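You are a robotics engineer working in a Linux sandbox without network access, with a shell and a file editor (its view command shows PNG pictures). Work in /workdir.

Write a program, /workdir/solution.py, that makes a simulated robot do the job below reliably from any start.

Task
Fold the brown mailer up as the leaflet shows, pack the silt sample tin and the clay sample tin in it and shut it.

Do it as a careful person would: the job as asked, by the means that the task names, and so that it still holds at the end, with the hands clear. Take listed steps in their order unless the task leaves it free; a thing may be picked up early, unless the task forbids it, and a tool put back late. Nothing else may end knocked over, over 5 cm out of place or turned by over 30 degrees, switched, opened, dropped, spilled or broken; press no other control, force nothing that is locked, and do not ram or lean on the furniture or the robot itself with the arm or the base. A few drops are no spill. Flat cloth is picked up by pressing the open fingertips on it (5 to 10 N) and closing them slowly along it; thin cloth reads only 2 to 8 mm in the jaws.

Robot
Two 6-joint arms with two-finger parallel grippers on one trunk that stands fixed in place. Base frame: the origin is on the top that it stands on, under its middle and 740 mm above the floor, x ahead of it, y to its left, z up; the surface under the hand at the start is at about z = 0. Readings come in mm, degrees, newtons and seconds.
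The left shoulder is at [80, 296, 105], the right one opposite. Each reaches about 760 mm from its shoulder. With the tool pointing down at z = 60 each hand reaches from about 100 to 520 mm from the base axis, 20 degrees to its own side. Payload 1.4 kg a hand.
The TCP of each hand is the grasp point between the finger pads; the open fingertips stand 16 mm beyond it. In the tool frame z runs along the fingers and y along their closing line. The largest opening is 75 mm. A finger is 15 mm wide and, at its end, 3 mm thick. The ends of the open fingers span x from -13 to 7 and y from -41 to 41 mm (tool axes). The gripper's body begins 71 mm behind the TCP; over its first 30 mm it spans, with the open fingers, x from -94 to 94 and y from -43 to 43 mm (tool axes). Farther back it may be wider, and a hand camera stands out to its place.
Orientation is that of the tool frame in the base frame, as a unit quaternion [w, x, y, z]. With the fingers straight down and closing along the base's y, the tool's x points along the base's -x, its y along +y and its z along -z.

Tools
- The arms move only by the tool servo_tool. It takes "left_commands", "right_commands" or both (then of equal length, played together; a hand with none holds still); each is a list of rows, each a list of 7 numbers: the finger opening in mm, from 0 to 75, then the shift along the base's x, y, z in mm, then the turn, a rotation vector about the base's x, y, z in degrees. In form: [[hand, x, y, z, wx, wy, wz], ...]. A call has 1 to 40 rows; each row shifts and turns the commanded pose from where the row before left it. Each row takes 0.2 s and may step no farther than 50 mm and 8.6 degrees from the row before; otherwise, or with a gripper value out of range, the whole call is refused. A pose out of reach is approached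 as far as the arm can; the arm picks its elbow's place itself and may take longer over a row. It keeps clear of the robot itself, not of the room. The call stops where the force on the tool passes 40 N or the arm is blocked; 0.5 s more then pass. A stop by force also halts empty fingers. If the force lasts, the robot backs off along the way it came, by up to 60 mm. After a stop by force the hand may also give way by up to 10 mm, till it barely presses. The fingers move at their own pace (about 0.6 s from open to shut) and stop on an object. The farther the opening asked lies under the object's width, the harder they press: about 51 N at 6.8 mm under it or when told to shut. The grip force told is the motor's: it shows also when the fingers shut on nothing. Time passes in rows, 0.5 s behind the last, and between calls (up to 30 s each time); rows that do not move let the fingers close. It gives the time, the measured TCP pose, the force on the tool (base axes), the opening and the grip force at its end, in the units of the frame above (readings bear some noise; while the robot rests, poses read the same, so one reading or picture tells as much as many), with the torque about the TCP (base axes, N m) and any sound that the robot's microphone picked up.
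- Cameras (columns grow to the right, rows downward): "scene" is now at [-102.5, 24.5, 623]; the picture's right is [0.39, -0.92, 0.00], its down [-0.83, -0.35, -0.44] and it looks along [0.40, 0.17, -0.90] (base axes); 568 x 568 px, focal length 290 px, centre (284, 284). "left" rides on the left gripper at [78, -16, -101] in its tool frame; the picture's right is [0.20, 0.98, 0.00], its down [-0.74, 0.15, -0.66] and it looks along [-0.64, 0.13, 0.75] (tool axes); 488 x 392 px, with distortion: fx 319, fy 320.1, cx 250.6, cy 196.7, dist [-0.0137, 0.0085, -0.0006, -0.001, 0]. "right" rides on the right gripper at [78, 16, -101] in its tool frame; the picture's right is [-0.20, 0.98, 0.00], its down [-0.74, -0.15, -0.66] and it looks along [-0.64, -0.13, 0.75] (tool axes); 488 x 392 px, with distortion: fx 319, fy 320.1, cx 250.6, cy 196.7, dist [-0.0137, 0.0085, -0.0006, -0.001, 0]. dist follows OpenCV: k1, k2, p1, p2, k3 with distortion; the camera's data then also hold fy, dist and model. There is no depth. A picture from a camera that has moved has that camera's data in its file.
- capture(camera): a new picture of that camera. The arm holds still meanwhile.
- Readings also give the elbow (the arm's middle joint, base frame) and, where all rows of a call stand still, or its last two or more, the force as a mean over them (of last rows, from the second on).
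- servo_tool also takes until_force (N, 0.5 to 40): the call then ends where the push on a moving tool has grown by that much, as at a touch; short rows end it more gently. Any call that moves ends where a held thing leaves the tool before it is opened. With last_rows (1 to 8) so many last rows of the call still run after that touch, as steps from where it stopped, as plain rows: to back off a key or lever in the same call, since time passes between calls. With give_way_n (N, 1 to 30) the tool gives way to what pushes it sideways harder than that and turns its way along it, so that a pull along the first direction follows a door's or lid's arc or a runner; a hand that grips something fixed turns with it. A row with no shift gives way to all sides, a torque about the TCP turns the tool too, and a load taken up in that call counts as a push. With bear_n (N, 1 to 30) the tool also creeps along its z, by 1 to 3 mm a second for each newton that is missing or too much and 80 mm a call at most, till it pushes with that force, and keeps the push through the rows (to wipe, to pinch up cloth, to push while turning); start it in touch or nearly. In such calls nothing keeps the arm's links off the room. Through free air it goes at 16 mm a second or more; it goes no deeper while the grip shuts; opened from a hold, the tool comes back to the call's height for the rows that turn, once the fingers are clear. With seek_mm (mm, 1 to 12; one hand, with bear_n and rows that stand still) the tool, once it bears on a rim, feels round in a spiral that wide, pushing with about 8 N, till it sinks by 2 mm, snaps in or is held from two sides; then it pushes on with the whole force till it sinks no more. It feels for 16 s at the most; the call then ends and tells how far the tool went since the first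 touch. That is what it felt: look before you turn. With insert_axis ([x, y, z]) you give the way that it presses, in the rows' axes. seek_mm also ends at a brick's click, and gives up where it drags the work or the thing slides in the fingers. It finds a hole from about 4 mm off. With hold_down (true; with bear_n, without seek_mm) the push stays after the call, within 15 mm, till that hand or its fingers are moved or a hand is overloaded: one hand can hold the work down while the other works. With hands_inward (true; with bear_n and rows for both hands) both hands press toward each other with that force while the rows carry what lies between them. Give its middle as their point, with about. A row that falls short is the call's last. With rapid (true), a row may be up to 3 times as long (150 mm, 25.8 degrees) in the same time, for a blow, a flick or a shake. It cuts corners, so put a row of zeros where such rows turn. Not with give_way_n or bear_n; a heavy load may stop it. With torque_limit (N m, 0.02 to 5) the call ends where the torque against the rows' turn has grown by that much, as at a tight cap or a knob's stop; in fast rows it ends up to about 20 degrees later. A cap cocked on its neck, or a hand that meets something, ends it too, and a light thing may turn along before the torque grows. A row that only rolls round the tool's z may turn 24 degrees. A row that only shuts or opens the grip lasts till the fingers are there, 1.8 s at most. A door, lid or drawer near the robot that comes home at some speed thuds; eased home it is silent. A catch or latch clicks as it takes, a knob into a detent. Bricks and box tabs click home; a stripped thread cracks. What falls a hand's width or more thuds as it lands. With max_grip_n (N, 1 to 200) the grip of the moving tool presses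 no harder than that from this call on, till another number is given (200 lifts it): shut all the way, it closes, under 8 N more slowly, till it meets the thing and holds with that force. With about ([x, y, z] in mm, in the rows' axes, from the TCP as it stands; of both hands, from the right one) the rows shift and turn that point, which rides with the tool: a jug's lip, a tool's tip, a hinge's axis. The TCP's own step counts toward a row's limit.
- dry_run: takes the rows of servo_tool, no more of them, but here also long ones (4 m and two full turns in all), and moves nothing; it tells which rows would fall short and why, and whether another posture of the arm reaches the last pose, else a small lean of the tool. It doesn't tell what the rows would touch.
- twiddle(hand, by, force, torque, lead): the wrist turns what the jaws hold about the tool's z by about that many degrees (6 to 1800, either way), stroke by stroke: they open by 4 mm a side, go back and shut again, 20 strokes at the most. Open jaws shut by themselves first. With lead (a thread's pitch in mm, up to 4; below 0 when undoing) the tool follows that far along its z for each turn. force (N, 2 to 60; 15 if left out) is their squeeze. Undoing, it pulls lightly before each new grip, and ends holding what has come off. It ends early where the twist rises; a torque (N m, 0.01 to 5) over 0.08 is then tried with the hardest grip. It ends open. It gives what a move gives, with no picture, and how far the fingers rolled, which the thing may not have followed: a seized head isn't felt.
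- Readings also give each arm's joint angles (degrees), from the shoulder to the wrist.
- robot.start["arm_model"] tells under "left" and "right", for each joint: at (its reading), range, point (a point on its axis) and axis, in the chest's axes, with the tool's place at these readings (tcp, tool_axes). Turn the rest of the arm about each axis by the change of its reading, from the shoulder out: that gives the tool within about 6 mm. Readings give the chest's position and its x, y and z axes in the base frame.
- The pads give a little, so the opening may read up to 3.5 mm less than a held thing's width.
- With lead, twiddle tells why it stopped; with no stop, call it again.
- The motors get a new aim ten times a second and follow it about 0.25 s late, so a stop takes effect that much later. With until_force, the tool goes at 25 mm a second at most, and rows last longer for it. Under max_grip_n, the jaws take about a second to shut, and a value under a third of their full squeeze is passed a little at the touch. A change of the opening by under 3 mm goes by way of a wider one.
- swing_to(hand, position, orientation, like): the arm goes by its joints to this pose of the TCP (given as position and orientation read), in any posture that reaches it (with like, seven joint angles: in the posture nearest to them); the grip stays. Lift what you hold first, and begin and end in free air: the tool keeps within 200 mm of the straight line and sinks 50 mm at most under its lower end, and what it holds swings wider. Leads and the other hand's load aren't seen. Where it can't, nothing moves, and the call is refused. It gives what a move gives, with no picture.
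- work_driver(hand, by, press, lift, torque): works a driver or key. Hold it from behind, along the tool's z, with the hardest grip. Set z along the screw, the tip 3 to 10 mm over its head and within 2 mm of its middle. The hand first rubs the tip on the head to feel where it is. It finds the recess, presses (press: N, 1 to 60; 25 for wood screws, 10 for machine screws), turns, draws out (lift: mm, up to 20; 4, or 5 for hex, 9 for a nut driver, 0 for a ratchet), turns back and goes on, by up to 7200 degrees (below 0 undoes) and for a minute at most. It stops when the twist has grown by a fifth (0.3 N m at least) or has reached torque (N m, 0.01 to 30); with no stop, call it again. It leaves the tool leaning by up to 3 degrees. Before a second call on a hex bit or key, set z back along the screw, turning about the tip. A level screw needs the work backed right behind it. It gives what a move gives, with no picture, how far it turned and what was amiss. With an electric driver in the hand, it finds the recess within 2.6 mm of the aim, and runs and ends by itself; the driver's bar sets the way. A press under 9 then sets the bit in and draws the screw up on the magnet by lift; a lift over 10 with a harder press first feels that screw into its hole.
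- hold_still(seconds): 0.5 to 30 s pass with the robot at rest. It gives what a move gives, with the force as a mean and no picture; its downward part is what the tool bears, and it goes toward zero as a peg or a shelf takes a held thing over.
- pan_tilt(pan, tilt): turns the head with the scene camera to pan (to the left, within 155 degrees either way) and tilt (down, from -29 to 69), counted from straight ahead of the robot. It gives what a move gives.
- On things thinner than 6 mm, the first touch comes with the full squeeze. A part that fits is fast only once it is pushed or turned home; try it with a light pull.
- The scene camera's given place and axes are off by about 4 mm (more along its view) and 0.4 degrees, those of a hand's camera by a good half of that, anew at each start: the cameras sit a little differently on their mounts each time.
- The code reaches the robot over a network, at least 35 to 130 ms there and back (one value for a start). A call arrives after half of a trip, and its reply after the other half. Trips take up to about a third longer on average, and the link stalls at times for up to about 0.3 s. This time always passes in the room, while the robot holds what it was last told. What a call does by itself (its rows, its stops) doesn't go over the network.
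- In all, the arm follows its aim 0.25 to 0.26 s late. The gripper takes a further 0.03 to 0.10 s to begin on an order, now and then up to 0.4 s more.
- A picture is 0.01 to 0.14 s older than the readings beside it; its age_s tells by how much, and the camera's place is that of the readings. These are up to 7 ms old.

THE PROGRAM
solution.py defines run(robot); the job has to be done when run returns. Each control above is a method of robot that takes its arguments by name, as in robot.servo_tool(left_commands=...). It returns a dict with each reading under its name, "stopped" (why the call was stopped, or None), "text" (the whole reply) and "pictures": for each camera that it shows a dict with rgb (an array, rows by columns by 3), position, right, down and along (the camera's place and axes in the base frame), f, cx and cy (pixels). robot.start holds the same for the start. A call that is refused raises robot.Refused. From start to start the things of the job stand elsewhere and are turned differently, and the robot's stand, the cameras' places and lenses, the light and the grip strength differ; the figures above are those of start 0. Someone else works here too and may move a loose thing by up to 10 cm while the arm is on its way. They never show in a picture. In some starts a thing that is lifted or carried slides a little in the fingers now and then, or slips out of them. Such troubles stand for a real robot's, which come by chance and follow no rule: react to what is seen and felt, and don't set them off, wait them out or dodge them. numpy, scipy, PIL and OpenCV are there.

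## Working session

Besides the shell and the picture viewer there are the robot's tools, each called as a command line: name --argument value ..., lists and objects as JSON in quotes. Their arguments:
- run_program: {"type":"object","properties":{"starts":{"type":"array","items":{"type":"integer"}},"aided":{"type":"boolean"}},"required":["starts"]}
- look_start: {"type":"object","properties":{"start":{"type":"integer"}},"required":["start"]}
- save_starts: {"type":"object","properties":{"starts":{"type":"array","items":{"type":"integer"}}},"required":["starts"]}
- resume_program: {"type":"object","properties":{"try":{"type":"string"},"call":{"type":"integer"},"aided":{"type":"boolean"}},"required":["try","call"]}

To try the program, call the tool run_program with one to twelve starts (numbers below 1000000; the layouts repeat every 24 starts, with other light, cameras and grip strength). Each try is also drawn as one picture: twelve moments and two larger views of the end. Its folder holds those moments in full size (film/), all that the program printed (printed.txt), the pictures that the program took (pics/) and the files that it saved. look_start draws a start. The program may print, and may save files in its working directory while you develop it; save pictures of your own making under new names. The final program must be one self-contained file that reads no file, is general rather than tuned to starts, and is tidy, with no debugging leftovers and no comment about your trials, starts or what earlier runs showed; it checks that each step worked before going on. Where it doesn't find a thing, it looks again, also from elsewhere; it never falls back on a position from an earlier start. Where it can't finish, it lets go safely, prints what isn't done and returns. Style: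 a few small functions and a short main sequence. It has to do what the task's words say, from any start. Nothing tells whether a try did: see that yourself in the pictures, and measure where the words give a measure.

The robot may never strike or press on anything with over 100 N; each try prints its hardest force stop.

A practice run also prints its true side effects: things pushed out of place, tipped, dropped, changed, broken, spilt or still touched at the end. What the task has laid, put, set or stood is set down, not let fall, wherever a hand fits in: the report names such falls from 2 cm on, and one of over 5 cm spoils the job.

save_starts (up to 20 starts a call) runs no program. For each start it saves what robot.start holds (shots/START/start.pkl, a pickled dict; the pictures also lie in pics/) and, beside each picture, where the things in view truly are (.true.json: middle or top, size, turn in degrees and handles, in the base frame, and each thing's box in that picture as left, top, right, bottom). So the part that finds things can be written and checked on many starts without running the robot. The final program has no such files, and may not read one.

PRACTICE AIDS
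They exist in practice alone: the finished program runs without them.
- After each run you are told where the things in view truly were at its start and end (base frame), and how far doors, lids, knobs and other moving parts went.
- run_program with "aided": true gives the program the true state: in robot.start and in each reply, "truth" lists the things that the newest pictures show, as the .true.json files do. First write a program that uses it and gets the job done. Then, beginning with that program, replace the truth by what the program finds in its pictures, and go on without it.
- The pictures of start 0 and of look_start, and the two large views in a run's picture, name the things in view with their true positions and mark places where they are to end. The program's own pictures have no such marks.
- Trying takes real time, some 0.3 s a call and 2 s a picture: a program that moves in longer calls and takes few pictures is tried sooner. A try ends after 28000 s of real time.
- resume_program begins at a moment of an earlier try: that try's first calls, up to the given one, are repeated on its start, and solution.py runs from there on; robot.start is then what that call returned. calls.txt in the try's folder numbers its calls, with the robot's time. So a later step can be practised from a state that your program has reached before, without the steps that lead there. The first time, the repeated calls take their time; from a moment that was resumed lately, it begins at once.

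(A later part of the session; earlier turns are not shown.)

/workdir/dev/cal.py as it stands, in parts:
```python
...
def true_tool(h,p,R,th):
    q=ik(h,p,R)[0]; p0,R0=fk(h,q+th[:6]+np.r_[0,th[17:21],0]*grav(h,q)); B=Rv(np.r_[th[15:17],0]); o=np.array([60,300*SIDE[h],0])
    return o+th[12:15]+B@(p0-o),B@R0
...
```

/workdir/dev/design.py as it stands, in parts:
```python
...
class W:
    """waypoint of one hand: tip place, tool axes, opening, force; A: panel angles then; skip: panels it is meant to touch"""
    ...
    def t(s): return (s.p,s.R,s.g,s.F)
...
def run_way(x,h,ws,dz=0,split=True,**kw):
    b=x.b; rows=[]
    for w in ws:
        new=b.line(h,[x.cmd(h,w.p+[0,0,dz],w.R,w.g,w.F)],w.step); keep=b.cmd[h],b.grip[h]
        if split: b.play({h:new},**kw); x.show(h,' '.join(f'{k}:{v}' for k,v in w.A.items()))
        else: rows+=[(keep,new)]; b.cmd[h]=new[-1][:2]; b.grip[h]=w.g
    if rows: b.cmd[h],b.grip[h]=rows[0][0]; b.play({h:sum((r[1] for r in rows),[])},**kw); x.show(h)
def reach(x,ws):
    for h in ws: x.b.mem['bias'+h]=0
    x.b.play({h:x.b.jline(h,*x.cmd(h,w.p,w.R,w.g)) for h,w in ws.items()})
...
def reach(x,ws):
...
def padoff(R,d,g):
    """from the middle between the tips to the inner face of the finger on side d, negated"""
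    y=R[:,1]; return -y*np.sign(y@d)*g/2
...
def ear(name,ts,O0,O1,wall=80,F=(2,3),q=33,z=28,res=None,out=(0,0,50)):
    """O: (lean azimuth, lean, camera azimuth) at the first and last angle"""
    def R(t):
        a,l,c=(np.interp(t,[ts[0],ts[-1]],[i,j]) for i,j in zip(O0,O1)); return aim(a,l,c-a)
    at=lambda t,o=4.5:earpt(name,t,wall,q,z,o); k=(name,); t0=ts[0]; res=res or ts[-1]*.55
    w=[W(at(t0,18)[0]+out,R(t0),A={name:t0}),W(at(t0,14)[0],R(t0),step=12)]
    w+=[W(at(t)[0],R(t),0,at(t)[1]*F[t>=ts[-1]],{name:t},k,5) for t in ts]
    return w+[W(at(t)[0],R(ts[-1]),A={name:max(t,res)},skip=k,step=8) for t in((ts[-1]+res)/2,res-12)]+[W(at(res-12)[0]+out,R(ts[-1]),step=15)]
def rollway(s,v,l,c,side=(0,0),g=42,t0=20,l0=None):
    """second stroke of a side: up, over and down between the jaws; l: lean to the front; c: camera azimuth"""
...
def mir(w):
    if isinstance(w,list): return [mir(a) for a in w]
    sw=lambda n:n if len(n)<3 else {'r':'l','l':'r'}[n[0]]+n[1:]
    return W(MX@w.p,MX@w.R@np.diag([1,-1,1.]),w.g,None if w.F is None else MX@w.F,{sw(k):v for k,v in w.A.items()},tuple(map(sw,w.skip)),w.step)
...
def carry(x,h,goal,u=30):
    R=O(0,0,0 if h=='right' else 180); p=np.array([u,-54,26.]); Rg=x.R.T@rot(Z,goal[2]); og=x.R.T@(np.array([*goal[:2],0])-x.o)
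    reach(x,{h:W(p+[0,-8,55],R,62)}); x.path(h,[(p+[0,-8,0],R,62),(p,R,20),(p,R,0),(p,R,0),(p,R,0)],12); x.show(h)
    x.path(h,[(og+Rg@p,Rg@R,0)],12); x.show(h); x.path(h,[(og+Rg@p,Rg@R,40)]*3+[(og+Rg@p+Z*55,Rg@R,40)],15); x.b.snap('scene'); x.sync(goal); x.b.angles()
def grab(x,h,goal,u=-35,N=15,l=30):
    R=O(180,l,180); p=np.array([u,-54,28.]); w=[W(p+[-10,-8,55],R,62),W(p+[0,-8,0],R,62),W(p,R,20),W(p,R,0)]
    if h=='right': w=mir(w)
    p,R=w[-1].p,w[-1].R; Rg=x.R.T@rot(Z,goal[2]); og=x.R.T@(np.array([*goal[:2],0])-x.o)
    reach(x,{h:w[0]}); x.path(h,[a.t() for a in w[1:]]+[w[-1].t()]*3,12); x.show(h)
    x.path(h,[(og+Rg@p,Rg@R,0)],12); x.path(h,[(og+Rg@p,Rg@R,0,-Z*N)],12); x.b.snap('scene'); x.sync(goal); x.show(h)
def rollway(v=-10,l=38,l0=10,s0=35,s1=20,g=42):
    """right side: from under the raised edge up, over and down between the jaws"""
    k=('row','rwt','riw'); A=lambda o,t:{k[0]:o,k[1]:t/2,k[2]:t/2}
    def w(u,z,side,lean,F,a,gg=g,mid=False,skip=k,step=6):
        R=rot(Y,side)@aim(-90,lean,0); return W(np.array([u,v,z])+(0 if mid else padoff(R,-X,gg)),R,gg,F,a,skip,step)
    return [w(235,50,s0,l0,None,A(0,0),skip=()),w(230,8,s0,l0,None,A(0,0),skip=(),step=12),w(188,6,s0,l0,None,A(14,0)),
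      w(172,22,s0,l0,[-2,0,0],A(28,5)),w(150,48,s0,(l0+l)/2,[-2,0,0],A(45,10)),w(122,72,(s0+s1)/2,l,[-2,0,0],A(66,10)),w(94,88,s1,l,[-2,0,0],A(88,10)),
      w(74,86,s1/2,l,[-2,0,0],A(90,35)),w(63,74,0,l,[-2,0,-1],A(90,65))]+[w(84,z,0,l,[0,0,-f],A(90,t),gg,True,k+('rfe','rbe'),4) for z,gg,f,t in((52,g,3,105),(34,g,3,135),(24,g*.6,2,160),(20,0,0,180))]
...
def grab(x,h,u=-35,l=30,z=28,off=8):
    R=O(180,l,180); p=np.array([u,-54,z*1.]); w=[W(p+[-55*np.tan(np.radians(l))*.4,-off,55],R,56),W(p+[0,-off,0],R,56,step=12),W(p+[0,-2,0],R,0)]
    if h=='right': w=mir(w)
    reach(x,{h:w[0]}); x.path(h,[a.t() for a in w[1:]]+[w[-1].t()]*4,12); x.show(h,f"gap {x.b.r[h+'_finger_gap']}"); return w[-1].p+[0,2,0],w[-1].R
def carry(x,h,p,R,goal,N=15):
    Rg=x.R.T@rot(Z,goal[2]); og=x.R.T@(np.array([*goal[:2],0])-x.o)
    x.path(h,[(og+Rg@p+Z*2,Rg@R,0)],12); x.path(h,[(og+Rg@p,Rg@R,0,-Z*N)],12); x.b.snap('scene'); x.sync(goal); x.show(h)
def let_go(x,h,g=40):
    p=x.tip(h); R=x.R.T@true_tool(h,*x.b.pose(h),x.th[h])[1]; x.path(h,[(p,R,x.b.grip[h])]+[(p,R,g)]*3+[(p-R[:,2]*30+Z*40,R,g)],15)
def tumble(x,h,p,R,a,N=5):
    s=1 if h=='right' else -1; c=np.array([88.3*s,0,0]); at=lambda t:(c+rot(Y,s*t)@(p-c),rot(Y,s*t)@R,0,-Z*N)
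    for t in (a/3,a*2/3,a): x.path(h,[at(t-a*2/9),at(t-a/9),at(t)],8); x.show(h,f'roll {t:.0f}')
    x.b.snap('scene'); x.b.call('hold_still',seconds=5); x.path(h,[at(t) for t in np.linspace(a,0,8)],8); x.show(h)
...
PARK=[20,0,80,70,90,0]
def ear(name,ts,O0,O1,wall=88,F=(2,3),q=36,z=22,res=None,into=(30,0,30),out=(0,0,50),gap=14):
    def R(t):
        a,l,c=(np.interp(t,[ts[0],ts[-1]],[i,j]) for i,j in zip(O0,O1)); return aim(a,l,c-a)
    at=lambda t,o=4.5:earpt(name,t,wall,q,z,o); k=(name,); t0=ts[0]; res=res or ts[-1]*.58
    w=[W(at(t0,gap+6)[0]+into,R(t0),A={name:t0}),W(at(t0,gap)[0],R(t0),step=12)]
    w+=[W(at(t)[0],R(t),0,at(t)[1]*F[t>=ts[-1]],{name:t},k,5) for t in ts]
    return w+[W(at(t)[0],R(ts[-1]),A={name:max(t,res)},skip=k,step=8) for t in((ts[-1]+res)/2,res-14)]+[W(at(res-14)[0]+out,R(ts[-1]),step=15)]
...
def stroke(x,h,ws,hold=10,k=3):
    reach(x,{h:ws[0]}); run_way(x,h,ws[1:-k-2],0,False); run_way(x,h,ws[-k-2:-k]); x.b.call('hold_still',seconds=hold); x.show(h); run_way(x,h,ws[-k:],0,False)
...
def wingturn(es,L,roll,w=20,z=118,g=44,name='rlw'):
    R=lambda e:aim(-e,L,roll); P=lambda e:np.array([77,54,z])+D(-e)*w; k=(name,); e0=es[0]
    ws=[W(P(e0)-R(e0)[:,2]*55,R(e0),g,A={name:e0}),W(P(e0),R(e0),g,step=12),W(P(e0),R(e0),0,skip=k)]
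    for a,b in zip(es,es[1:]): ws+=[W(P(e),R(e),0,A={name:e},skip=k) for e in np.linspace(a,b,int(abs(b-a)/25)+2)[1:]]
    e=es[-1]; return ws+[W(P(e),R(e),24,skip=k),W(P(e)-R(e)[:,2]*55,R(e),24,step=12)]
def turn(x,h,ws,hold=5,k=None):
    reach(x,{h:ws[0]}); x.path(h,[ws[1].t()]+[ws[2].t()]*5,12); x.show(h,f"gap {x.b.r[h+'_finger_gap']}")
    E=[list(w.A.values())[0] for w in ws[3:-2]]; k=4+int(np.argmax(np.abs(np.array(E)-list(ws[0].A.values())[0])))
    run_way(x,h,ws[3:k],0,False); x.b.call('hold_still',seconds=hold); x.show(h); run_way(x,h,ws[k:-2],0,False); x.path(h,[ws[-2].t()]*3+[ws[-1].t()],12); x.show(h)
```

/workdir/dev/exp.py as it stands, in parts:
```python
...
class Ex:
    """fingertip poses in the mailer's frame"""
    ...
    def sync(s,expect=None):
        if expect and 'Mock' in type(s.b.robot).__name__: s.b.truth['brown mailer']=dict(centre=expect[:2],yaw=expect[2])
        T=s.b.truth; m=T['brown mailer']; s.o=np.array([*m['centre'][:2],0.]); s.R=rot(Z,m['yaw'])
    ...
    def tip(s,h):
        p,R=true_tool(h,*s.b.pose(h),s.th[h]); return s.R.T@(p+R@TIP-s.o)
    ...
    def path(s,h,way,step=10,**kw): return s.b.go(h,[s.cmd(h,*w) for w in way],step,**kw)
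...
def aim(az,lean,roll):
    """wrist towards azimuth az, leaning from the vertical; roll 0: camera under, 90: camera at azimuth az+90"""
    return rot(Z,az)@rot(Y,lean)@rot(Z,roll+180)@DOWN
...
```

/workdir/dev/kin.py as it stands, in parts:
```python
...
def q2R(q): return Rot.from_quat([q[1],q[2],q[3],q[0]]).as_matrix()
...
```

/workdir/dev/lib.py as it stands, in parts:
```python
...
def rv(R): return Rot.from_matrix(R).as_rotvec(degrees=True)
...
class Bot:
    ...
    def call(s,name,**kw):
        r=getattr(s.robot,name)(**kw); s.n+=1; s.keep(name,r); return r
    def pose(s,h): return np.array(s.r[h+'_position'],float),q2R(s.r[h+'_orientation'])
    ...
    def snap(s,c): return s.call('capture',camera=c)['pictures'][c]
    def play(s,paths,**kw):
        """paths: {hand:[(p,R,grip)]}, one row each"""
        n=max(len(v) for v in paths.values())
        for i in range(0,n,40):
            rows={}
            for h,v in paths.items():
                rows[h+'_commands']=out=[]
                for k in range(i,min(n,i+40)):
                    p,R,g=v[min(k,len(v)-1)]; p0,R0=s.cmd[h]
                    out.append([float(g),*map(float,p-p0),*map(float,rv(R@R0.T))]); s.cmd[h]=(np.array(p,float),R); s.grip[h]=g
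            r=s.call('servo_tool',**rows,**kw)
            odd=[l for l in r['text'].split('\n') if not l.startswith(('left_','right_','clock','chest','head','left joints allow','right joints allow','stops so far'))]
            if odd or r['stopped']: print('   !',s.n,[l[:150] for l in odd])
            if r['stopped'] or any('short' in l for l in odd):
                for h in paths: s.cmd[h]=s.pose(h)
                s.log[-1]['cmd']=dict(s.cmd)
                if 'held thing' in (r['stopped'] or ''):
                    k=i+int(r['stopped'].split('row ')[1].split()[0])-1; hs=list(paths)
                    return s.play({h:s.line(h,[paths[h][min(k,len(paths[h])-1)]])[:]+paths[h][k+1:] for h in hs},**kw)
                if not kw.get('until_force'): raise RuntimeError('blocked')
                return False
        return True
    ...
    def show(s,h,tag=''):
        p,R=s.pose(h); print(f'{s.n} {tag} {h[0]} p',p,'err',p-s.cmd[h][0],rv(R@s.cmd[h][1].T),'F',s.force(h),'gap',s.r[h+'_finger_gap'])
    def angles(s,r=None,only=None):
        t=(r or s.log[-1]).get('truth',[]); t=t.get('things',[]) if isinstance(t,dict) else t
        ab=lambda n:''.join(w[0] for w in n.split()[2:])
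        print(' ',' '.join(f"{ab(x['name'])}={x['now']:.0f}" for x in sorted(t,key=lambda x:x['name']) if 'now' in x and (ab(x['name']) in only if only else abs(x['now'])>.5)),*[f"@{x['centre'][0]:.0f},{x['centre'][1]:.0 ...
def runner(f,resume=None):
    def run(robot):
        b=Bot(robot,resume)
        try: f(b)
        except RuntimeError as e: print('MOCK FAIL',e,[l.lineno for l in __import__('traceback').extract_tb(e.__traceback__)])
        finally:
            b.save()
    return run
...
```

resume_program --try "062_start18" --call 210 --aided true

```text
start 18: the program ran to its end; ended at 576 s after 41 calls; force stops 0; side effects: mailer front is still touched; mailer right inner is still touched; picture: runs/064_start18/film.png
truly, at the start (base frame, mm): brown mailer middle [149.0, 2.0, 2.0], turned -61.0 degrees; silt sample tin middle [273.0, 283.0, 12.0], turned -64.0 degrees; brown mailer inside top [152.0, 4.0, 3.0], turned -61.0 degrees; clay sample tin middle [274.0, -199.0, 12.0], turned -17.0 degrees; brown mailer tuck flap middle [357.0, 117.0, 2.0], turned to -0.0 degrees (shut 90.0, open 0.0); brown mailer left lid wing middle [244.0, 165.0, 2.0], turned to 0.0 degrees (shut 90.0, open 0.0); brown mailer right inner wall middle [234.0, -153.0, 2.0], turned to 0.0 degrees (shut 90.0, open 0.0); brown mailer lid middle [290.0, 80.0, 2.0], turned to -0.0 degrees (shut 90.0, open 0.0); brown mailer right wall top middle [220.0, -126.0, 2.0], turned to 0.0 degrees (shut 90.0, open 0.0); mailer leaflet middle [522.0, 22.0, 133.0], turned -93.0 degrees; brown mailer right back ear middle [271.0, -54.0, 2.0], turned to 0.0 degrees (shut 90.0, open 0.0); brown mailer right outer wall middle [205.0, -99.0, 2.0], turned to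 -0.0 degrees (shut 90.0, open 0.0); brown mailer left back ear middle [167.0, 136.0, 2.0], turned to 0.0 degrees (shut 90.0, open 0.0); brown mailer right lid wing middle [338.0, -5.0, 2.0], turned to 0.0 degrees (shut 90.0, open 0.0); brown mailer back wall middle [220.0, 42.0, 2.0], turned to -0.0 degrees (shut 90.0, open 0.0); brown mailer right front ear middle [131.0, -131.0, 2.0], turned to -0.0 degrees (shut 90.0, open 0.0)
truly, at the end (base frame, mm): brown mailer middle [211.0, -5.0, 2.0], turned -61.0 degrees; silt sample tin middle [273.0, 283.0, 12.0], turned -64.0 degrees; brown mailer right front ear middle [225.0, -94.0, 28.0], turned to 90.2 degrees (shut 90.0, open 0.0); brown mailer right outer wall middle [253.0, -83.0, 29.0], turned to 88.8 degrees (shut 90.0, open 0.0); brown mailer right inner wall middle [245.0, -67.0, 31.0], turned to 60.6 degrees (shut 90.0, open 0.0); brown mailer right wall top middle [252.0, -80.0, 56.0], turned to 95.7 degrees (shut 90.0, open 0.0); brown mailer front wall middle [163.0, -31.0, 29.0], turned to 90.4 degrees (shut 90.0, open 0.0); brown mailer left front ear middle [104.0, 58.0, 28.0], turned to -25.1 degrees (shut 90.0, open 0.0); brown mailer left outer wall middle [155.0, 97.0, 2.0], turned to 0.7 degrees (shut 90.0, open 0.0); brown mailer back wall middle [259.0, 22.0, 29.0], turned to 87.2 degrees (shut 90.0, open 0.0); brown mailer right lid wing middle [311.0, -60.0, 110.0], turned to -5.9 degrees (shut 90.0, open 0.0); brown mailer left wall top middle [140.0, 124.0, 2.0], turned to -0.9 degrees (shut 90.0, open 0.0); brown mailer left back ear middle [215.0, 119.0, 27.0], turned to -20.7 degrees (shut 90.0, open 0.0); brown mailer left lid wing middle [211.0, 104.0, 110.0], turned to 21.5 degrees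 (shut 90.0, open 0.0); brown mailer lid middle [263.0, 24.0, 109.0], turned to -0.7 degrees (shut 90.0, open 0.0); brown mailer left inner wall middle [126.0, 150.0, 2.0], turned to 0.9 degrees (shut 90.0, open 0.0)
truly, parts that move: brown mailer tuck flap turns from 90 (shut) to 0 (open) degrees: -0 at the start, -0 to 13.8 on the way, 13.8 at the end; brown mailer left lid wing turns from 90 (shut) to 0 (open) degrees: 0 at the start, 0 to 21.6 on the way, 21.5 at the end; brown mailer right inner wall turns from 90 (shut) to 0 (open) degrees: 0 at the start, 0 to 69.1 on the way, 60.6 at the end; brown mailer lid turns from 90 (shut) to 0 (open) degrees: -0 at the start, -1.8 to 4.5 on the way, -0.7 at the end; brown mailer right wall top turns from 90 (shut) to 0 (open) degrees: 0 at the start, 0 to 98.5 on the way, 95.7 at the end; brown mailer right back ear turns from 90 (shut) to 0 (open) degrees: 0 at the start, -41.5 to 152.6 on the way, 89.4 at the end; brown mailer right outer wall turns from 90 (shut) to 0 (open) degrees: -0 at the start, -0 to 90.8 on the way, 88.8 at the end; brown mailer left back ear turns from 90 (shut) to 0 (open) degrees: 0 at the start, -41.5 to 0 on the way, -20.7 at the end
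=90 l=-1 rbe=91 rfe=102 rlw=-6 @168,15,2 -89 t0
  bw=91 fw=90 lbe=-21 lfe=-25 liw=1 llw=22 lwt=-1 l=-1 rfe=102 rlw=-6 tf=14 @168,15,2 -89 t0
  bw=91 lbe=-21 liw=1 llw=22 lwt=-1 l=-1 rbe=91 rlw=-6 tf=14 @168,14,2 -89 t0
223 gap 2.3 r [ 26.6 -58.3  28.6] F [-0.3  1.9  0.1]  bw=89 fw=92 l=-1 rbe=91 rfe=102 riw=0 rlw=-6 row=0 rwt=-0 @160,14,2 -89 t0
226  r [ 28.3 -50.3  28.8] F [ 0.6  3.1 -7.9]  bw=88 fw=92 l=-1 rbe=91 rfe=102 riw=0 rlw=-6 row=0 rwt=-0 @215,-2,2 -63 t0
227 roll 21 r [ 40.7 -53.1  47. ] F [-0.7 -0.1  0.5]  bw=88 fw=91 l=-1 rbe=91 rfe=102 riw=0 rlw=-6 row=19 rwt=-0 @217,-7,30 -62 t19
228 roll 41 r [ 59.8 -53.4  61.3] F [1.3 0.2 0.1]  bw=88 fw=91 l=-1 rbe=90 rfe=101 riw=0 rlw=-6 row=40 rwt=-0 @224,-21,58 -62 t40
229 roll 62 r [ 83.1 -53.8  67.9] F [-1.3  0.6 -5.9]  bw=88 fw=90 l=-1 rbe=90 rfe=101 riw=0 rlw=-6 row=61 rwt=-0 @235,-43,78 -62 t61
232  r [ 26.6 -54.1  28.5] F [-1.5  0.6 -2.5]  bw=88 fw=91 l=-1 rbe=90 rfe=101 riw=0 rlw=-6 row=32 rwt=-0 @214,-3,2 -62 t0
237 gap 2.6 l [-40.4 -56.7  29.3] F [ 1.6 -0.7 -4.4]  bw=88 fw=90 l=-1 rfe=101 riw=0 row=32 rwt=-0 @210,-5,2 -61 t0
  bw=88 fw=90 lbe=-21 lfe=-25 liw=1 llw=22 lwt=-1 l=-1 rfe=101 row=32 @210,-5,2 -61 t0
241  r [103.3 -13.1  77.7] F [-0.   3.6 -5.8]  bw=87 rbe=90 rfe=101 riw=3 row=89 rwt=4 @210,-5,2 -61 t0
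242 row:90 rwt:35 riw:0 r [ 97.5 -13.   77.8] F [-1.5  2.6 -4. ]  bw=87 rbe=98 rfe=101 riw=11 row=91 rwt=24 @210,-5,2 -61 t0
243 row:90 rwt:65 riw:0 r [ 84.7 -11.3  71.7] F [-0.5  1.2 -3.7]  bw=87 rbe=98 rfe=101 riw=10 row=91 rwt=60 @210,-5,2 -61 t0
244 row:90 rwt:90 riw:15 r [ 83.1 -10.7  52.4] F [ 2.1  1.7 -6.5]  bw=87 rbe=97 rfe=101 riw=13 row=91 rwt=98 @210,-5,2 -61 t0
245 row:90 rwt:90 riw:45 r [77.9 -9.1 38.1] F [ 4.1  2.6 -8.7]  bw=87 rbe=95 rfe=98 riw=31 row=90 rwt=98 @211,-5,2 -61 t0
246 row:90 rwt:90 riw:70 r [77.9 -9.9 27.8] F [ 4.1  1.1 -4.6]  bw=87 rbe=93 rfe=94 riw=54 row=90 rwt=98 @211,-5,2 -61 t0
247 row:90 rwt:90 riw:80 r [ 80.  -10.2  26. ] F [  2.4   9.7 -16.7]  bw=87 rbe=89 rfe=91 riw=62 row=89 rwt=98 @211,-5,1 -61 t0
248 row:90 rwt:90 riw:90 r [ 81.2 -10.5  24. ] F [  2.3  10.3 -17.1]  bw=87 rbe=89 rfe=91 riw=69 row=89 rwt=93 @211,-5,1 -61 t0
249 18.7 r [ 81.1 -10.4  24. ] F [  2.3  10.1 -16.8]  bw=87 rbe=89 rfe=91 riw=69 row=89 rwt=93 @211,-5,1 -61 t0
250  r [ 80.4 -10.5  20.4] F [ 3.2  1.3 -2.6]  bw=87 rbe=89 rfe=90 riw=61 row=89 rwt=96 @211,-5,2 -61 t0
  bw=87 fw=90 lbe=-21 lfe=-25 liw=1 llw=22 low=1 lwt=-1 l=-1 rbe=89 rfe=90 riw=61 rlw=-6 tf=14 @211,-5,2 -61 t0
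```

```bash
cd /workdir; cat > solution.py <<'E'
import sys; sys.path.insert(0,'/workdir/dev')
from design import *
def main(b):
    x=Ex(b); h='right'; x.only=['bw','rfe','rbe','row','rwt','riw']; R=rollway()[-1].R
    x.path(h,[([78,0,20],R,38),([76,0,10],R,38)],4); x.show(h)
    for u,z,g in((78,11,27),(80,13,21),(82,15,15),(84,16,10.5)): x.path(h,[([u,0,z],R,g)]*3); x.show(h,str(b.r['right_finger_gap']))
    x.path(h,[([84,0,10],R,10.5)]*2); x.show(h,str(b.r['right_finger_gap']))
    x.path(h,[([84,0,14],R,35)]*4); x.show(h); b.snap('scene'); b.angles()
run=runner(main,('064_start18',251))
E
python3 dev/mock.py 064_start18 251
```

```text
 
mock time 9 calls 259
```

resume_program --try "064_start18" --call 251 --aided true

```text
start 18: the program ran to its end; ended at 587 s after 10 calls; force stops 0; side effects: mailer front is still touched; mailer right inner is still touched; picture: runs/065_start18/film.png
truly, at the start (base frame, mm): brown mailer middle [149.0, 2.0, 2.0], turned -61.0 degrees; silt sample tin middle [273.0, 283.0, 12.0], turned -64.0 degrees; brown mailer inside top [152.0, 4.0, 3.0], turned -61.0 degrees; clay sample tin middle [274.0, -199.0, 12.0], turned -17.0 degrees; brown mailer tuck flap middle [357.0, 117.0, 2.0], turned to -0.0 degrees (shut 90.0, open 0.0); brown mailer left lid wing middle [244.0, 165.0, 2.0], turned to 0.0 degrees (shut 90.0, open 0.0); brown mailer right inner wall middle [234.0, -153.0, 2.0], turned to 0.0 degrees (shut 90.0, open 0.0); brown mailer lid middle [290.0, 80.0, 2.0], turned to -0.0 degrees (shut 90.0, open 0.0); brown mailer right wall top middle [220.0, -126.0, 2.0], turned to 0.0 degrees (shut 90.0, open 0.0); mailer leaflet middle [522.0, 22.0, 133.0], turned -93.0 degrees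; brown mailer right back ear middle [271.0, -54.0, 2.0], turned to 0.0 degrees (shut 90.0, open 0.0); brown mailer right outer wall middle [205.0, -99.0, 2.0], turned to -0.0 degrees (shut 90.0, open 0.0); brown mailer left back ear middle [167.0, 136.0, 2.0], turned to 0.0 degrees (shut 90.0, open 0.0); brown mailer right lid wing middle [338.0, -5.0, 2.0], turned to 0.0 degrees (shut 90.0, open 0.0); brown mailer back wall middle [220.0, 42.0, 2.0], turned to -0.0 degrees (shut 90.0, open 0.0); brown mailer right front ear middle [131.0, -131.0, 2.0], turned to -0.0 degrees (shut 90.0, open 0.0)
truly, at the end (base frame, mm): brown mailer middle [212.0, -6.0, 2.0], turned -61.0 degrees; brown mailer inside top [215.0, -4.0, 4.0], turned -61.0 degrees; brown mailer right outer wall middle [255.0, -84.0, 30.0], turned to 88.3 degrees (shut 90.0, open 0.0); brown mailer right inner wall middle [248.0, -71.0, 35.0], turned to 90.9 degrees (shut 90.0, open 0.0); brown mailer right front ear middle [227.0, -95.0, 29.0], turned to 89.4 degrees (shut 90.0, open 0.0); brown mailer right wall top middle [254.0, -81.0, 59.0], turned to 70.6 degrees (shut 90.0, open 0.0); brown mailer right back ear middle [281.0, -65.0, 30.0], turned to 89.5 degrees (shut 90.0, open 0.0); brown mailer front wall middle [165.0, -32.0, 30.0], turned to 90.4 degrees (shut 90.0, open 0.0); brown mailer left front ear middle [104.0, 56.0, 28.0], turned to -25.1 degrees (shut 90.0, open 0.0); brown mailer left outer wall middle [155.0, 95.0, 2.0], turned to 0.7 degrees (shut 90.0, open 0.0); brown mailer back wall middle [260.0, 21.0, 30.0], turned to 87.0 degrees (shut 90.0, open 0.0); brown mailer right lid wing middle [313.0, -60.0, 111.0], turned to -5.9 degrees (shut 90.0, open 0.0); brown mailer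 left wall top middle [140.0, 122.0, 2.0], turned to -0.9 degrees (shut 90.0, open 0.0); brown mailer lid middle [264.0, 24.0, 109.0], turned to -0.7 degrees (shut 90.0, open 0.0); brown mailer left inner wall middle [126.0, 149.0, 2.0], turned to 0.9 degrees (shut 90.0, open 0.0); brown mailer tuck flap middle [263.0, 24.0, 185.0], turned to 13.8 degrees (shut 90.0, open 0.0)
truly, parts that move: brown mailer tuck flap turns from 90 (shut) to 0 (open) degrees: -0 at the start, -0 to 13.8 on the way, 13.8 at the end; brown mailer left lid wing turns from 90 (shut) to 0 (open) degrees: 0 at the start, 0 to 0 on the way, 0 at the end; brown mailer right inner wall turns from 90 (shut) to 0 (open) degrees: 0 at the start, 0 to 109.7 on the way, 90.9 at the end; brown mailer lid turns from 90 (shut) to 0 (open) degrees: -0 at the start, -1.8 to 0.5 on the way, -0.7 at the end; brown mailer right wall top turns from 90 (shut) to 0 (open) degrees: 0 at the start, 0 to 98.5 on the way, 70.6 at the end; brown mailer right back ear turns from 90 (shut) to 0 (open) degrees: 0 at the start, 0 to 98.1 on the way, 89.5 at the end; brown mailer right outer wall turns from 90 (shut) to 0 (open) degrees: -0 at the start, -0 to 90.8 on the way, 88.3 at the end; brown mailer left back ear turns from 90 (shut) to 0 (open) degrees: 0 at the start, 0 to 0 on the way, 0 at the end
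252  r [72.3 -2.6 10.6] F [ 3.   5.3 -8.8]  bw=87 rbe=89 rfe=90 riw=57 row=89 rwt=94 @211,-5,2 -61 t0
253 27.0 r [76.4 -2.  10. ] F [ 2.3  0.6 -0.7]  bw=87 rbe=89 rfe=89 riw=64 row=89 rwt=97 @211,-5,2 -61 t0
   ! 254 ['stopped in row 3 (right hand): the held thing left the tool; the commanded pose is now the measured one']
255 21.1 r [78.4 -2.6 11.2] F [1.  0.2 1.8]  bw=87 rbe=89 rfe=89 riw=85 row=89 rwt=82 @211,-5,3 -61 t1
   ! 256 ['stopped in row 3 (right hand): the held thing left the tool; the commanded pose is now the measured one']
257 15.0 r [82.5 -2.3 12.7] F [ 0.1 -1.4  4.1]  bw=87 rbe=89 rfe=90 riw=102 row=89 rwt=72 @211,-6,3 -61 t1
258 10.1 r [85.5 -2.2 13.8] F [-0.3 -1.4  3.9]  bw=87 rbe=90 rfe=90 riw=110 row=90 rwt=69 @211,-6,3 -61 t1
259 10.1 r [84.6  0.1 10.5] F [ 0.   1.  -1.4]  bw=87 rbe=90 rfe=90 riw=110 row=90 rwt=69 @211,-4,3 -61 t1
260  r [83.4  0.2 13.3] F [ 0.7 -1.8  3.8]  bw=87 rbe=90 rfe=89 riw=91 row=88 rwt=71 @212,-6,2 -61 t0
  bw=87 fw=90 lfe=-25 liw=1 low=1 lwt=-1 l=-1 rbe=90 rfe=89 riw=91 rlw=-6 row=88 rwt=71 tf=14 @212,-6,2 -61 t0
```

```bash
cd /workdir; cat > solution.py <<'E'
import sys; sys.path.insert(0,'/workdir/dev')
from design import *
def main(b):
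    x=Ex(b); h='right'; x.only=['rbe','row','rwt','riw']; R=rollway()[-1].R
    def show(t): x.show(h,f"{t} {b.r['right_finger_gap']} {b.r['right_grip_force']}")
    for g in(13,11.5,10.5,9,6):
        x.path(h,[([83,0,23],R,22)]*3); x.path(h,[([84,0,23],R,g)]*4); show(g)
        x.path(h,[([84,0,10],R,g)],2); show('down')
    x.path(h,[([84,0,14],R,35)]*4); x.show(h); b.snap('right'); b.angles()
run=runner(main,('065_start18',261))
E
python3 dev/mock.py 065_start18 261
```

```text
 
mock time 25 calls 278
```

resume_program --try "065_start18" --call 261 --aided true

```text
start 18: the program ran to its end; ended at 613 s after 18 calls; force stops 0; side effects: mailer front is still touched; picture: runs/066_start18/film.png
truly, at the start (base frame, mm): brown mailer middle [149.0, 2.0, 2.0], turned -61.0 degrees; silt sample tin middle [273.0, 283.0, 12.0], turned -64.0 degrees; brown mailer inside top [152.0, 4.0, 3.0], turned -61.0 degrees; clay sample tin middle [274.0, -199.0, 12.0], turned -17.0 degrees; brown mailer tuck flap middle [357.0, 117.0, 2.0], turned to -0.0 degrees (shut 90.0, open 0.0); brown mailer left lid wing middle [244.0, 165.0, 2.0], turned to 0.0 degrees (shut 90.0, open 0.0); brown mailer right inner wall middle [234.0, -153.0, 2.0], turned to 0.0 degrees (shut 90.0, open 0.0); brown mailer lid middle [290.0, 80.0, 2.0], turned to -0.0 degrees (shut 90.0, open 0.0); brown mailer right wall top middle [220.0, -126.0, 2.0], turned to 0.0 degrees (shut 90.0, open 0.0); mailer leaflet middle [522.0, 22.0, 133.0], turned -93.0 degrees; brown mailer right back ear middle [271.0, -54.0, 2.0], turned to 0.0 degrees (shut 90.0, open 0.0); brown mailer right outer wall middle [205.0, -99.0, 2.0], turned to -0.0 degrees (shut 90.0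, open 0.0); brown mailer left back ear middle [167.0, 136.0, 2.0], turned to 0.0 degrees (shut 90.0, open 0.0); brown mailer right lid wing middle [338.0, -5.0, 2.0], turned to 0.0 degrees (shut 90.0, open 0.0); brown mailer back wall middle [220.0, 42.0, 2.0], turned to -0.0 degrees (shut 90.0, open 0.0); brown mailer right front ear middle [131.0, -131.0, 2.0], turned to -0.0 degrees (shut 90.0, open 0.0)
truly, at the end (base frame, mm): brown mailer middle [218.0, -1.0, 2.0], turned -60.0 degrees; brown mailer inside top [221.0, 1.0, 3.0], turned -60.0 degrees; clay sample tin middle [334.0, -424.0, 12.0], turned -17.0 degrees; brown mailer right outer wall middle [261.0, -78.0, 29.0], turned to 89.5 degrees (shut 90.0, open 0.0); brown mailer right front ear middle [233.0, -90.0, 28.0], turned to 89.5 degrees (shut 90.0, open 0.0); brown mailer right inner wall middle [258.0, -72.0, 31.0], turned to 98.3 degrees (shut 90.0, open 0.0); brown mailer right wall top middle [260.0, -75.0, 57.0], turned to 80.9 degrees (shut 90.0, open 0.0); brown mailer right back ear middle [288.0, -59.0, 29.0], turned to 89.4 degrees (shut 90.0, open 0.0); brown mailer front wall middle [170.0, -28.0, 29.0], turned to 88.9 degrees (shut 90.0, open 0.0); brown mailer left front ear middle [109.0, 60.0, 28.0], turned to -25.0 degrees (shut 90.0, open 0.0); brown mailer left outer wall middle [160.0, 100.0, 2.0], turned to 0.7 degrees (shut 90.0, open 0.0); brown mailer back wall middle [266.0, 27.0, 29.0], turned to 86.1 degrees (shut 90.0, open 0.0); brown mailer right lid wing middle [321.0, -54.0, 109.0], turned to -5.9 degrees (shut 90.0, open 0.0); brown mailer left wall top middle [145.0, 127.0, 2.0], turned to -0.8 degrees (shut 90.0, open 0.0); brown mailer lid middle [271.0,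 30.0, 109.0], turned to -0.3 degrees (shut 90.0, open 0.0); brown mailer left inner wall middle [130.0, 153.0, 3.0], turned to 0.8 degrees (shut 90.0, open 0.0)
truly, parts that move: brown mailer tuck flap turns from 90 (shut) to 0 (open) degrees: -0 at the start, -0 to -0 on the way, -0 at the end; brown mailer left lid wing turns from 90 (shut) to 0 (open) degrees: 0 at the start, 0 to 0 on the way, 0 at the end; brown mailer right inner wall turns from 90 (shut) to 0 (open) degrees: 0 at the start, 0 to 109.7 on the way, 98.3 at the end; brown mailer lid turns from 90 (shut) to 0 (open) degrees: -0 at the start, -0.7 to -0 on the way, -0.3 at the end; brown mailer right wall top turns from 90 (shut) to 0 (open) degrees: 0 at the start, 0 to 96.7 on the way, 80.9 at the end; brown mailer right back ear turns from 90 (shut) to 0 (open) degrees: 0 at the start, 0 to 89.5 on the way, 89.4 at the end; brown mailer right outer wall turns from 90 (shut) to 0 (open) degrees: -0 at the start, -0 to 89.9 on the way, 89.5 at the end; brown mailer left back ear turns from 90 (shut) to 0 (open) degrees: 0 at the start, 0 to 0 on the way, 0 at the end
263 13 12.7 2.7 r [85.2 -0.5 22.4] F [-0.2 -0.7  1.8]  rbe=89 riw=104 row=90 rwt=71 @212,-8,4 -61 t1
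264 down 13.0 3.9 r [82.   4.1 12.8] F [ 0.7 -0.4 -0.7]  rbe=89 riw=104 row=90 rwt=71 @213,-4,1 -61 t0
266 11.5 11.6 2.6 r [83.1  0.2 22.3] F [ 0.7 -2.2  3.6]  rbe=90 riw=106 row=90 rwt=71 @213,-4,2 -61 t0
267 down 12.0 5.1 r [82.5  4.6 12.9] F [ 0.3 -0.8 -1. ]  rbe=90 riw=106 row=90 rwt=71 @213,-3,1 -61 t0
269 10.5 10.7 2.5 r [83.8  1.2 21.3] F [ 0.3 -4.9  8.6]  rbe=90 riw=107 row=90 rwt=70 @213,-5,2 -61 t0
270 down 11.1 4.4 r [82.5  4.1 12.3] F [ 0.4 -0.9  0.2]  rbe=90 riw=107 row=90 rwt=70 @213,-4,1 -61 t0
   ! 272 ['stopped in row 4 (right hand): the held thing left the tool; the commanded pose is now the measured one']
273 9 9.4 5.8 r [84.6  0.9 21.8] F [-0.3 -3.2  5.3]  rbe=90 riw=104 row=90 rwt=76 @213,-6,2 -61 t0
   ! 274 ['heard: click, click']
274 down 9.5 6.9 r [83.5  5.3 14.4] F [-0.4  2.1 -5.8]  rbe=90 riw=100 row=90 rwt=80 @214,-3,2 -61 t0
276 6 8.8 32.5 r [83.8  1.3 21.7] F [-0.3 -4.1  6.9]  rbe=90 riw=100 row=90 rwt=81 @214,-4,2 -61 t0
277 down 8.8 32.2 r [84.1  6.9 16.8] F [ -0.9   5.9 -12.9]  rbe=90 riw=100 row=90 rwt=81 @218,-1,2 -60 t0
278  r [85.2  1.4 12.7] F [-1.1 -5.4  7.8]  rbe=89 riw=98 row=90 rwt=81 @218,-1,2 -60 t0
  bw=86 fw=89 lfe=-25 liw=1 low=1 lwt=-1 rbe=89 rfe=90 riw=98 rlw=-6 row=90 rwt=81 @218,-1,2 -60 t0
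```

```bash
cd /workdir; cat >> dev/design.py <<'E'
def S(h,ws): return ws if h=='right' else mir(ws)
def SP(h,p): return p if h=='right' else (p[0],-p[1],-180-p[2])
def oth(h): return H[1-H.index(h)]
def rollway(v=-6,l=38,l0=15,s0=30,s1=15,g=42):
    k=('row','rwt','riw'); A=lambda o,t:{k[0]:o,k[1]:min(t,90),k[2]:max(t-90,0)}
    def w(u,z,side,lean,F,a,gg=0,mid=False,skip=k,step=6,v=v):
        R=rot(Y,side)@aim(-90,lean,0); return W(np.array([u,v,z])+(0 if mid else padoff(R,-X,gg)),R,gg,F,a,skip,step)
    return [w(215,50,s0,l0,None,A(33,0),skip=()),w(195,28,s0,l0,None,A(33,0),skip=(),step=12),w(170,36,s0,l0,None,A(35,0)),
      w(152,55,s0,(l0+l)/2,[-1,0,0],A(46,5)),w(130,68,s0,l,[-2,0,0],A(60,10)),w(110,76,(s0+s1)/2,l,[-2,0,0],A(75,10),g/3),w(92,82,s1,l,[-2,0,0],A(88,10),g*2/3),
      w(74,82,s1/2,l,[-2,0,0],A(90,35),g),w(63,72,0,l,[-2,0,-1],A(90,65),g)]+[w(u,z,0,l,[0,0,-f],A(90,t),gg,True,k+('rfe','rbe'),4,vv) for u,z,gg,f,t,vv in((84,52,g,3,105,v),(82,36,g,3,135,v),(78,22,40,1,150,0),(76,11,38,0,155,0))]
def clickway():
    R=aim(-90,38,0); return [W([u,0,z],R,g) for u,z,g in((78,11,27),(80,14,21),(82,17,15),(84,22,9),(84,10,9),(84,14,0),(84,14,30),(84,-20,75,)[:0] or (84,40,30))]
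def click(x,h):
    ws=S(h,clickway()); b=x.b
    for w in ws[:4]: x.path(h,[w.t()]*3)
    x.show(h,str(b.r[h+'_finger_gap'])); x.path(h,[ws[4].t()],2); x.show(h,str(b.r[h+'_finger_gap'])); x.path(h,[ws[5].t()]*4); x.show(h); x.path(h,[ws[6].t()]*3); x.show(h)
def withdraw(x,h,d=70):
    p=x.tip(h); R=x.R.T@true_tool(h,*x.b.pose(h),x.th[h])[1]; x.path(h,[(p-R[:,2]*d*.6+Z*d*.4,R,x.b.grip[h])],12)
def ears(x,h,wing=False):
    K=dict(into=(20,0,25),out=(25,0,30)); b=x.b
    stroke(x,h,S(h,ear('rbe',(-28,10,50,95),(14,37,-77),(-2,53,-109),z=22,**K)),1); b.snap(h); x.sync()
    stroke(x,h,S(h,ear('rbe',(45,90,125,158),(-36,38,22),(-25,39,57),z=27,**K))); b.snap(h); x.sync()
    stroke(x,h,S(h,ear('rfe',(-28,20,70,115,147),(-5,18,103),(13,49,18),z=34,**K))); b.snap('scene'); b.angles()
    if wing: turn(x,h,S(h,wingturn((22,-35,-3),45,0)))
def side(x,h):
    o=oth(h); b=x.b
    p,R=grab(x,h,-25,0); carry(x,h,p,R,SP(h,(225,0,-62)),5); tumble(x,h,p,R,62); let_go(x,h)
    ws=S(h,rollway()); reach(x,{h:ws[0]}); b.snap('scene'); x.sync(); p,R=grab(x,o,-40,30); x.path(o,[(p,R,0,-Z*15)]); b.snap('scene'); b.angles(); x.sync()
    reach(x,{h:ws[0]}); run_way(x,h,ws[1:7],0,False); run_way(x,h,ws[7:10],0,False); run_way(x,h,ws[10:],0,False); click(x,h); withdraw(x,h); b.snap('scene'); b.angles()
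E
cat > solution.py <<'E'
import sys; sys.path.insert(0,'/workdir/dev')
from design import *
def main(b):
    x=Ex(b); x.only=['fw','bw','lfe','lbe','low','lwt','liw','llw']
    withdraw(x,'right'); reach(x,{'right':PARK}); let_go(x,'left'); reach(x,{'left':PARK}); b.snap('scene'); x.sync()
    h='left'; p,R=grab(x,'right',-40,30); carry(x,'right',p,R,SP(h,(168,15,-90)),12); ears(x,h,True)
    reach(x,{h:PARK}); let_go(x,'right'); reach(x,{'right':PARK}); b.snap('scene'); x.sync(); b.angles(); side(x,h)
    reach(x,{h:PARK}); let_go(x,'right'); reach(x,{'right':PARK}); b.snap('scene'); x.sync(); b.angles()
run=runner(main,('066_start18',279))
E
python3 dev/mock.py 066_start18 279
```

```text
 
mock time 135 calls 355
```

resume_program --try "066_start18" --call 279 --aided true

```text
start 18: the program ran to its end; ended at 791 s after 76 calls; force stops 0; side effects: none; picture: runs/067_start18/film.png
truly, at the start (base frame, mm): brown mailer middle [149.0, 2.0, 2.0], turned -61.0 degrees; silt sample tin middle [273.0, 283.0, 12.0], turned -64.0 degrees; brown mailer inside top [152.0, 4.0, 3.0], turned -61.0 degrees; clay sample tin middle [274.0, -199.0, 12.0], turned -17.0 degrees; brown mailer tuck flap middle [357.0, 117.0, 2.0], turned to -0.0 degrees (shut 90.0, open 0.0); brown mailer left lid wing middle [244.0, 165.0, 2.0], turned to 0.0 degrees (shut 90.0, open 0.0); brown mailer right inner wall middle [234.0, -153.0, 2.0], turned to 0.0 degrees (shut 90.0, open 0.0); brown mailer lid middle [290.0, 80.0, 2.0], turned to -0.0 degrees (shut 90.0, open 0.0); brown mailer right wall top middle [220.0, -126.0, 2.0], turned to 0.0 degrees (shut 90.0, open 0.0); mailer leaflet middle [522.0, 22.0, 133.0], turned -93.0 degrees; brown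 mailer right back ear middle [271.0, -54.0, 2.0], turned to 0.0 degrees (shut 90.0, open 0.0); brown mailer right outer wall middle [205.0, -99.0, 2.0], turned to -0.0 degrees (shut 90.0, open 0.0); brown mailer left back ear middle [167.0, 136.0, 2.0], turned to 0.0 degrees (shut 90.0, open 0.0); brown mailer right lid wing middle [338.0, -5.0, 2.0], turned to 0.0 degrees (shut 90.0, open 0.0); brown mailer back wall middle [220.0, 42.0, 2.0], turned to -0.0 degrees (shut 90.0, open 0.0); brown mailer right front ear middle [131.0, -131.0, 2.0], turned to -0.0 degrees (shut 90.0, open 0.0)
truly, at the end (base frame, mm): brown mailer middle [256.0, -22.0, 2.0], turned -114.0 degrees; silt sample tin middle [273.0, 283.0, 12.0], turned -64.0 degrees; brown mailer inside top [260.0, -24.0, 3.0], turned -114.0 degrees; clay sample tin middle [334.0, -424.0, 12.0], turned -17.0 degrees; brown mailer tuck flap middle [311.0, -47.0, 184.0], turned to 13.8 degrees (shut 90.0, open 0.0); brown mailer right lid wing middle [274.0, -137.0, 109.0], turned to -6.1 degrees (shut 90.0, open 0.0); brown mailer left lid wing middle [354.0, 40.0, 109.0], turned to -6.2 degrees (shut 90.0, open 0.0); brown mailer lid middle [312.0, -48.0, 109.0], turned to 0.7 degrees (shut 90.0, open 0.0); brown mailer right wall top middle [221.0, -100.0, 57.0], turned to 81.0 degrees (shut 90.0, open 0.0); brown mailer right back ear middle [250.0, -113.0, 29.0], turned to 89.4 degrees (shut 90.0, open 0.0); brown mailer back wall middle [307.0, -45.0, 29.0], turned to 85.9 degrees (shut 90.0, open 0.0); brown mailer left back ear middle [325.0, 48.0, 29.0], turned to 70.0 degrees (shut 90.0, open 0.0); mailer leaflet middle [522.0, 22.0, 133.0], turned -93.0 degrees; brown mailer left inner wall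 middle [329.0, 139.0, 3.0], turned to 1.2 degrees (shut 90.0, open 0.0); brown mailer right inner wall middle [223.0, -97.0, 31.0], turned to 98.2 degrees (shut 90.0, open 0.0); brown mailer right outer wall middle [220.0, -103.0, 29.0], turned to 89.6 degrees (shut 90.0, open 0.0)
truly, parts that move: brown mailer tuck flap turns from 90 (shut) to 0 (open) degrees: -0 at the start, -0 to 13.8 on the way, 13.8 at the end; brown mailer left lid wing turns from 90 (shut) to 0 (open) degrees: 0 at the start, -38.6 to 46 on the way, -6.2 at the end; brown mailer right inner wall turns from 90 (shut) to 0 (open) degrees: 0 at the start, 0 to 107.7 on the way, 98.2 at the end; brown mailer lid turns from 90 (shut) to 0 (open) degrees: -0 at the start, -0.7 to 3.1 on the way, 0.7 at the end; brown mailer right wall top turns from 90 (shut) to 0 (open) degrees: 0 at the start, 0 to 81 on the way, 81 at the end; brown mailer right back ear turns from 90 (shut) to 0 (open) degrees: 0 at the start, 0 to 89.8 on the way, 89.4 at the end; brown mailer right outer wall turns from 90 (shut) to 0 (open) degrees: -0 at the start, -0 to 89.8 on the way, 89.6 at the end; brown mailer left back ear turns from 90 (shut) to 0 (open) degrees: 0 at the start, -20.6 to 125.9 on the way, 70 at the end
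l [-75.5  53.7 132.5] F [-11.3  -3.4   2.2]  bw=87 fw=91 lbe=70 lfe=28 llw=28 low=0 @169,-17,2 -91 t0
313  l [-73.2  67.4 134.9] F [  2.3   0.1 -21.2]  bw=86 fw=91 lbe=70 lfe=28 llw=-38 low=0 @170,-18,2 -92 t0
314  l [-73.1  67.5 134.8] F [  2.2   0.2 -21. ]  bw=86 fw=91 lbe=70 lfe=28 llw=-39 low=0 @170,-18,2 -92 t0
315  l [-75.   60.6 133.9] F [ -5.3   1.9 -12.1]  bw=86 fw=91 lbe=70 lfe=28 llw=-3 low=0 @170,-18,2 -92 t0
316  l [-115.9   64.6  171.6] F [ -2.8   0.5 -12.9]  bw=86 fw=91 lbe=70 lfe=28 llw=-6 low=0 @170,-18,2 -92 t0
  bw=86 lbe=70 liw=1 llw=-6 l=1 rbe=90 riw=98 rlw=-6 row=90 rwt=81 tf=14 @170,-18,2 -92 t0
322 gap 2.3 l [ -4.7 -49.3  43.6] F [ -7.5   1.7 -36.9]  bw=86 fw=91 lbe=70 lfe=28 llw=-6 low=0 @171,-17,2 -91 t0
325  l [ -4.1 -51.3  43.4] F [ -9.9   4.2 -39. ]  bw=86 fw=91 lbe=70 lfe=28 llw=-6 low=0 @239,-2,2 -116 t0
326 roll 21 l [-25.5 -39.2  60.5] F [ -1.3   2.6 -29.3]  bw=86 fw=91 lbe=70 lfe=28 llw=-6 low=2 @259,9,19 -114 t8
327 roll 41 l [-48.2 -37.5  73.5] F [  1.5   0.5 -19.3]  bw=86 fw=91 lbe=70 lfe=28 llw=-6 low=2 @269,25,31 -114 t13
328 roll 62 l [-73.2 -40.2  76.9] F [-7.2  0.7 -7.7]  bw=86 fw=91 lbe=70 lfe=28 llw=-6 low=2 @276,48,32 -116 t13
331  l [ -4.1 -38.   43.3] F [-10.3   3.8 -36.9]  bw=86 fw=91 lbe=70 lfe=28 llw=-6 low=1 @253,-7,2 -115 t1
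336 gap 2.3 r [ 41.  -55.3  27.9] F [-0.9  0.2 -1.1]  bw=86 fw=91 lfe=28 liw=1 low=0 lwt=1 @255,-24,2 -114 t0
  bw=86 fw=91 lfe=28 liw=1 lwt=1 l=1 rbe=89 rfe=90 riw=98 rlw=-6 row=90 rwt=81 @255,-24,2 -114 t0
340  l [-84.    9.2  96.2] F [ -2.1 -13.4   7.1]  bw=86 fw=91 lbe=70 lfe=28 llw=-6 low=0 lwt=1 @255,-23,2 -114 t0
341  l [-70.3   3.9  63.3] F [  1.1   1.1 -14.9]  bw=86 fw=91 lbe=70 lfe=28 llw=-6 low=0 lwt=1 @255,-23,2 -114 t0
342  l [-60.9  14.9  25.9] F [  1.2   1.6 -15.7]  bw=86 fw=91 lbe=70 lfe=28 llw=-6 low=0 lwt=1 @255,-23,2 -114 t0
346 9.8 l [-69.6  16.2  36.3] F [  1.6  -2.4 -11.4]  bw=86 fw=91 lbe=70 lfe=28 llw=-6 low=0 lwt=1 @255,-23,2 -114 t0
347 9.8 l [-69.4  14.8  26.4] F [  2.    4.5 -20.9]  bw=86 fw=91 lbe=70 lfe=28 llw=-6 low=0 lwt=1 @255,-23,2 -114 t0
348  l [-69.1  15.6  28.9] F [  1.6  -0.4 -14.3]  bw=86 fw=91 lbe=70 lfe=28 llw=-6 low=0 lwt=1 @255,-23,2 -114 t0
349  l [-68.4  15.9  30. ] F [  1.6   2.1 -17.2]  bw=86 fw=91 lbe=70 lfe=28 llw=-6 low=0 lwt=1 @255,-23,2 -114 t0
  bw=86 fw=91 lbe=70 lfe=28 llw=-6 l=1 rbe=89 rfe=90 riw=98 row=90 rwt=81 tf=14 @255,-23,2 -114 t0
  bw=86 lbe=70 liw=1 llw=-6 l=1 rbe=89 riw=98 rlw=-6 row=90 rwt=81 tf=14 @256,-22,2 -114 t0
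```

```bash
cd /workdir; python3 - <<'E'
import pickle,glob,sys; sys.path.insert(0,'dev')
from lib import *
for r,a,b in(('064',238,251),('065',251,261),('066',270,279),('067',283,286)):
    for e in pickle.load(open(glob.glob(f'runs/{r}_start18/log.pkl')[0],'rb')):
        if a<=e['n']<=b and e['name']=='servo_tool' and (e['n'] in(238,250,253,254,255,256,257,271,272,273,283,284,285)):
            s=e['state']; print(e['n'],np.array(s['left_position'])-e['cmd']['left'][0],rv(q2R(s['left_orientation'])@e['cmd']['left'][1].T),s['left_wrist_force'],(e['stopped'] or '')[:20])
s=open('dev/lib.py').read()
s=s.replace("for h in paths: s.cmd[h]=s.pose(h)","for h in (H if r['stopped'] else paths): s.cmd[h]=s.pose(h)")
open('dev/lib.py','w').write(s)
s=open('solution.py').read()
s=s.replace("reach(x,{'left':PARK}); b.snap('scene'); x.sync()\n    h='left'","reach(x,{'left':PARK}); p,R=b.cmd['left']; b.call('swing_to',hand='left',position=list(p),orientation=list(np.roll(Rot.from_matrix(R).as_quat(),1))); b.show('left'); b.snap('scene'); x.sync()\n    h='left'")
open('solution.py','w').write(s)
E
python3 dev/mock.py 066_start18 279
```

```text
238 [  5.5 -18.6  10.2] [-4.7 -2.1  0.3] [-1.6, 4.0, 16.1] 
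250 [  5.7 -19.   10.7] [-4.7 -2.1  0.3] [-0.9, 1.8, 17.0] 
253 [  6.  -18.8  10.8] [-4.8 -2.2  0.3] [-1.6, 3.0, 18.5] 
254 [  5.6 -20.7  12.6] [-5.4 -2.2  0.4] [-0.6, 2.2, 4.6] stopped in row 3 (ri
255 [  5.7 -20.8  12.6] [-5.4 -2.2  0.4] [-0.6, 0.8, 3.1] 
256 [  5.9 -21.5  13. ] [-5.6 -2.2  0.4] [-0.3, 0.2, -0.4] stopped in row 3 (ri
257 [  5.9 -21.5  13. ] [-5.6 -2.2  0.4] [-1.1, 1.0, 0.6] 
271 [  6.6 -20.6  12.9] [-5.3 -2.4  0.8] [0.4, 0.2, 0.5] 
272 [  7.3 -21.3  13.3] [-5.4 -2.7  0.4] [-0.3, 0.0, 0.4] stopped in row 4 (ri
273 [  7.3 -21.8  13.4] [-5.7 -2.7  0.3] [0.0, -0.3, 0.0] 
283 [  4.7 -19.4  11.4] [-2.3 -5.2  1. ] [-1.7, 0.2, -2.4] 
285 [  4.9 -19.4  11.5] [-2.3 -5.1  1.1] [-1.0, 0.3, -1.5] 
 
mock time 135 calls 356
```

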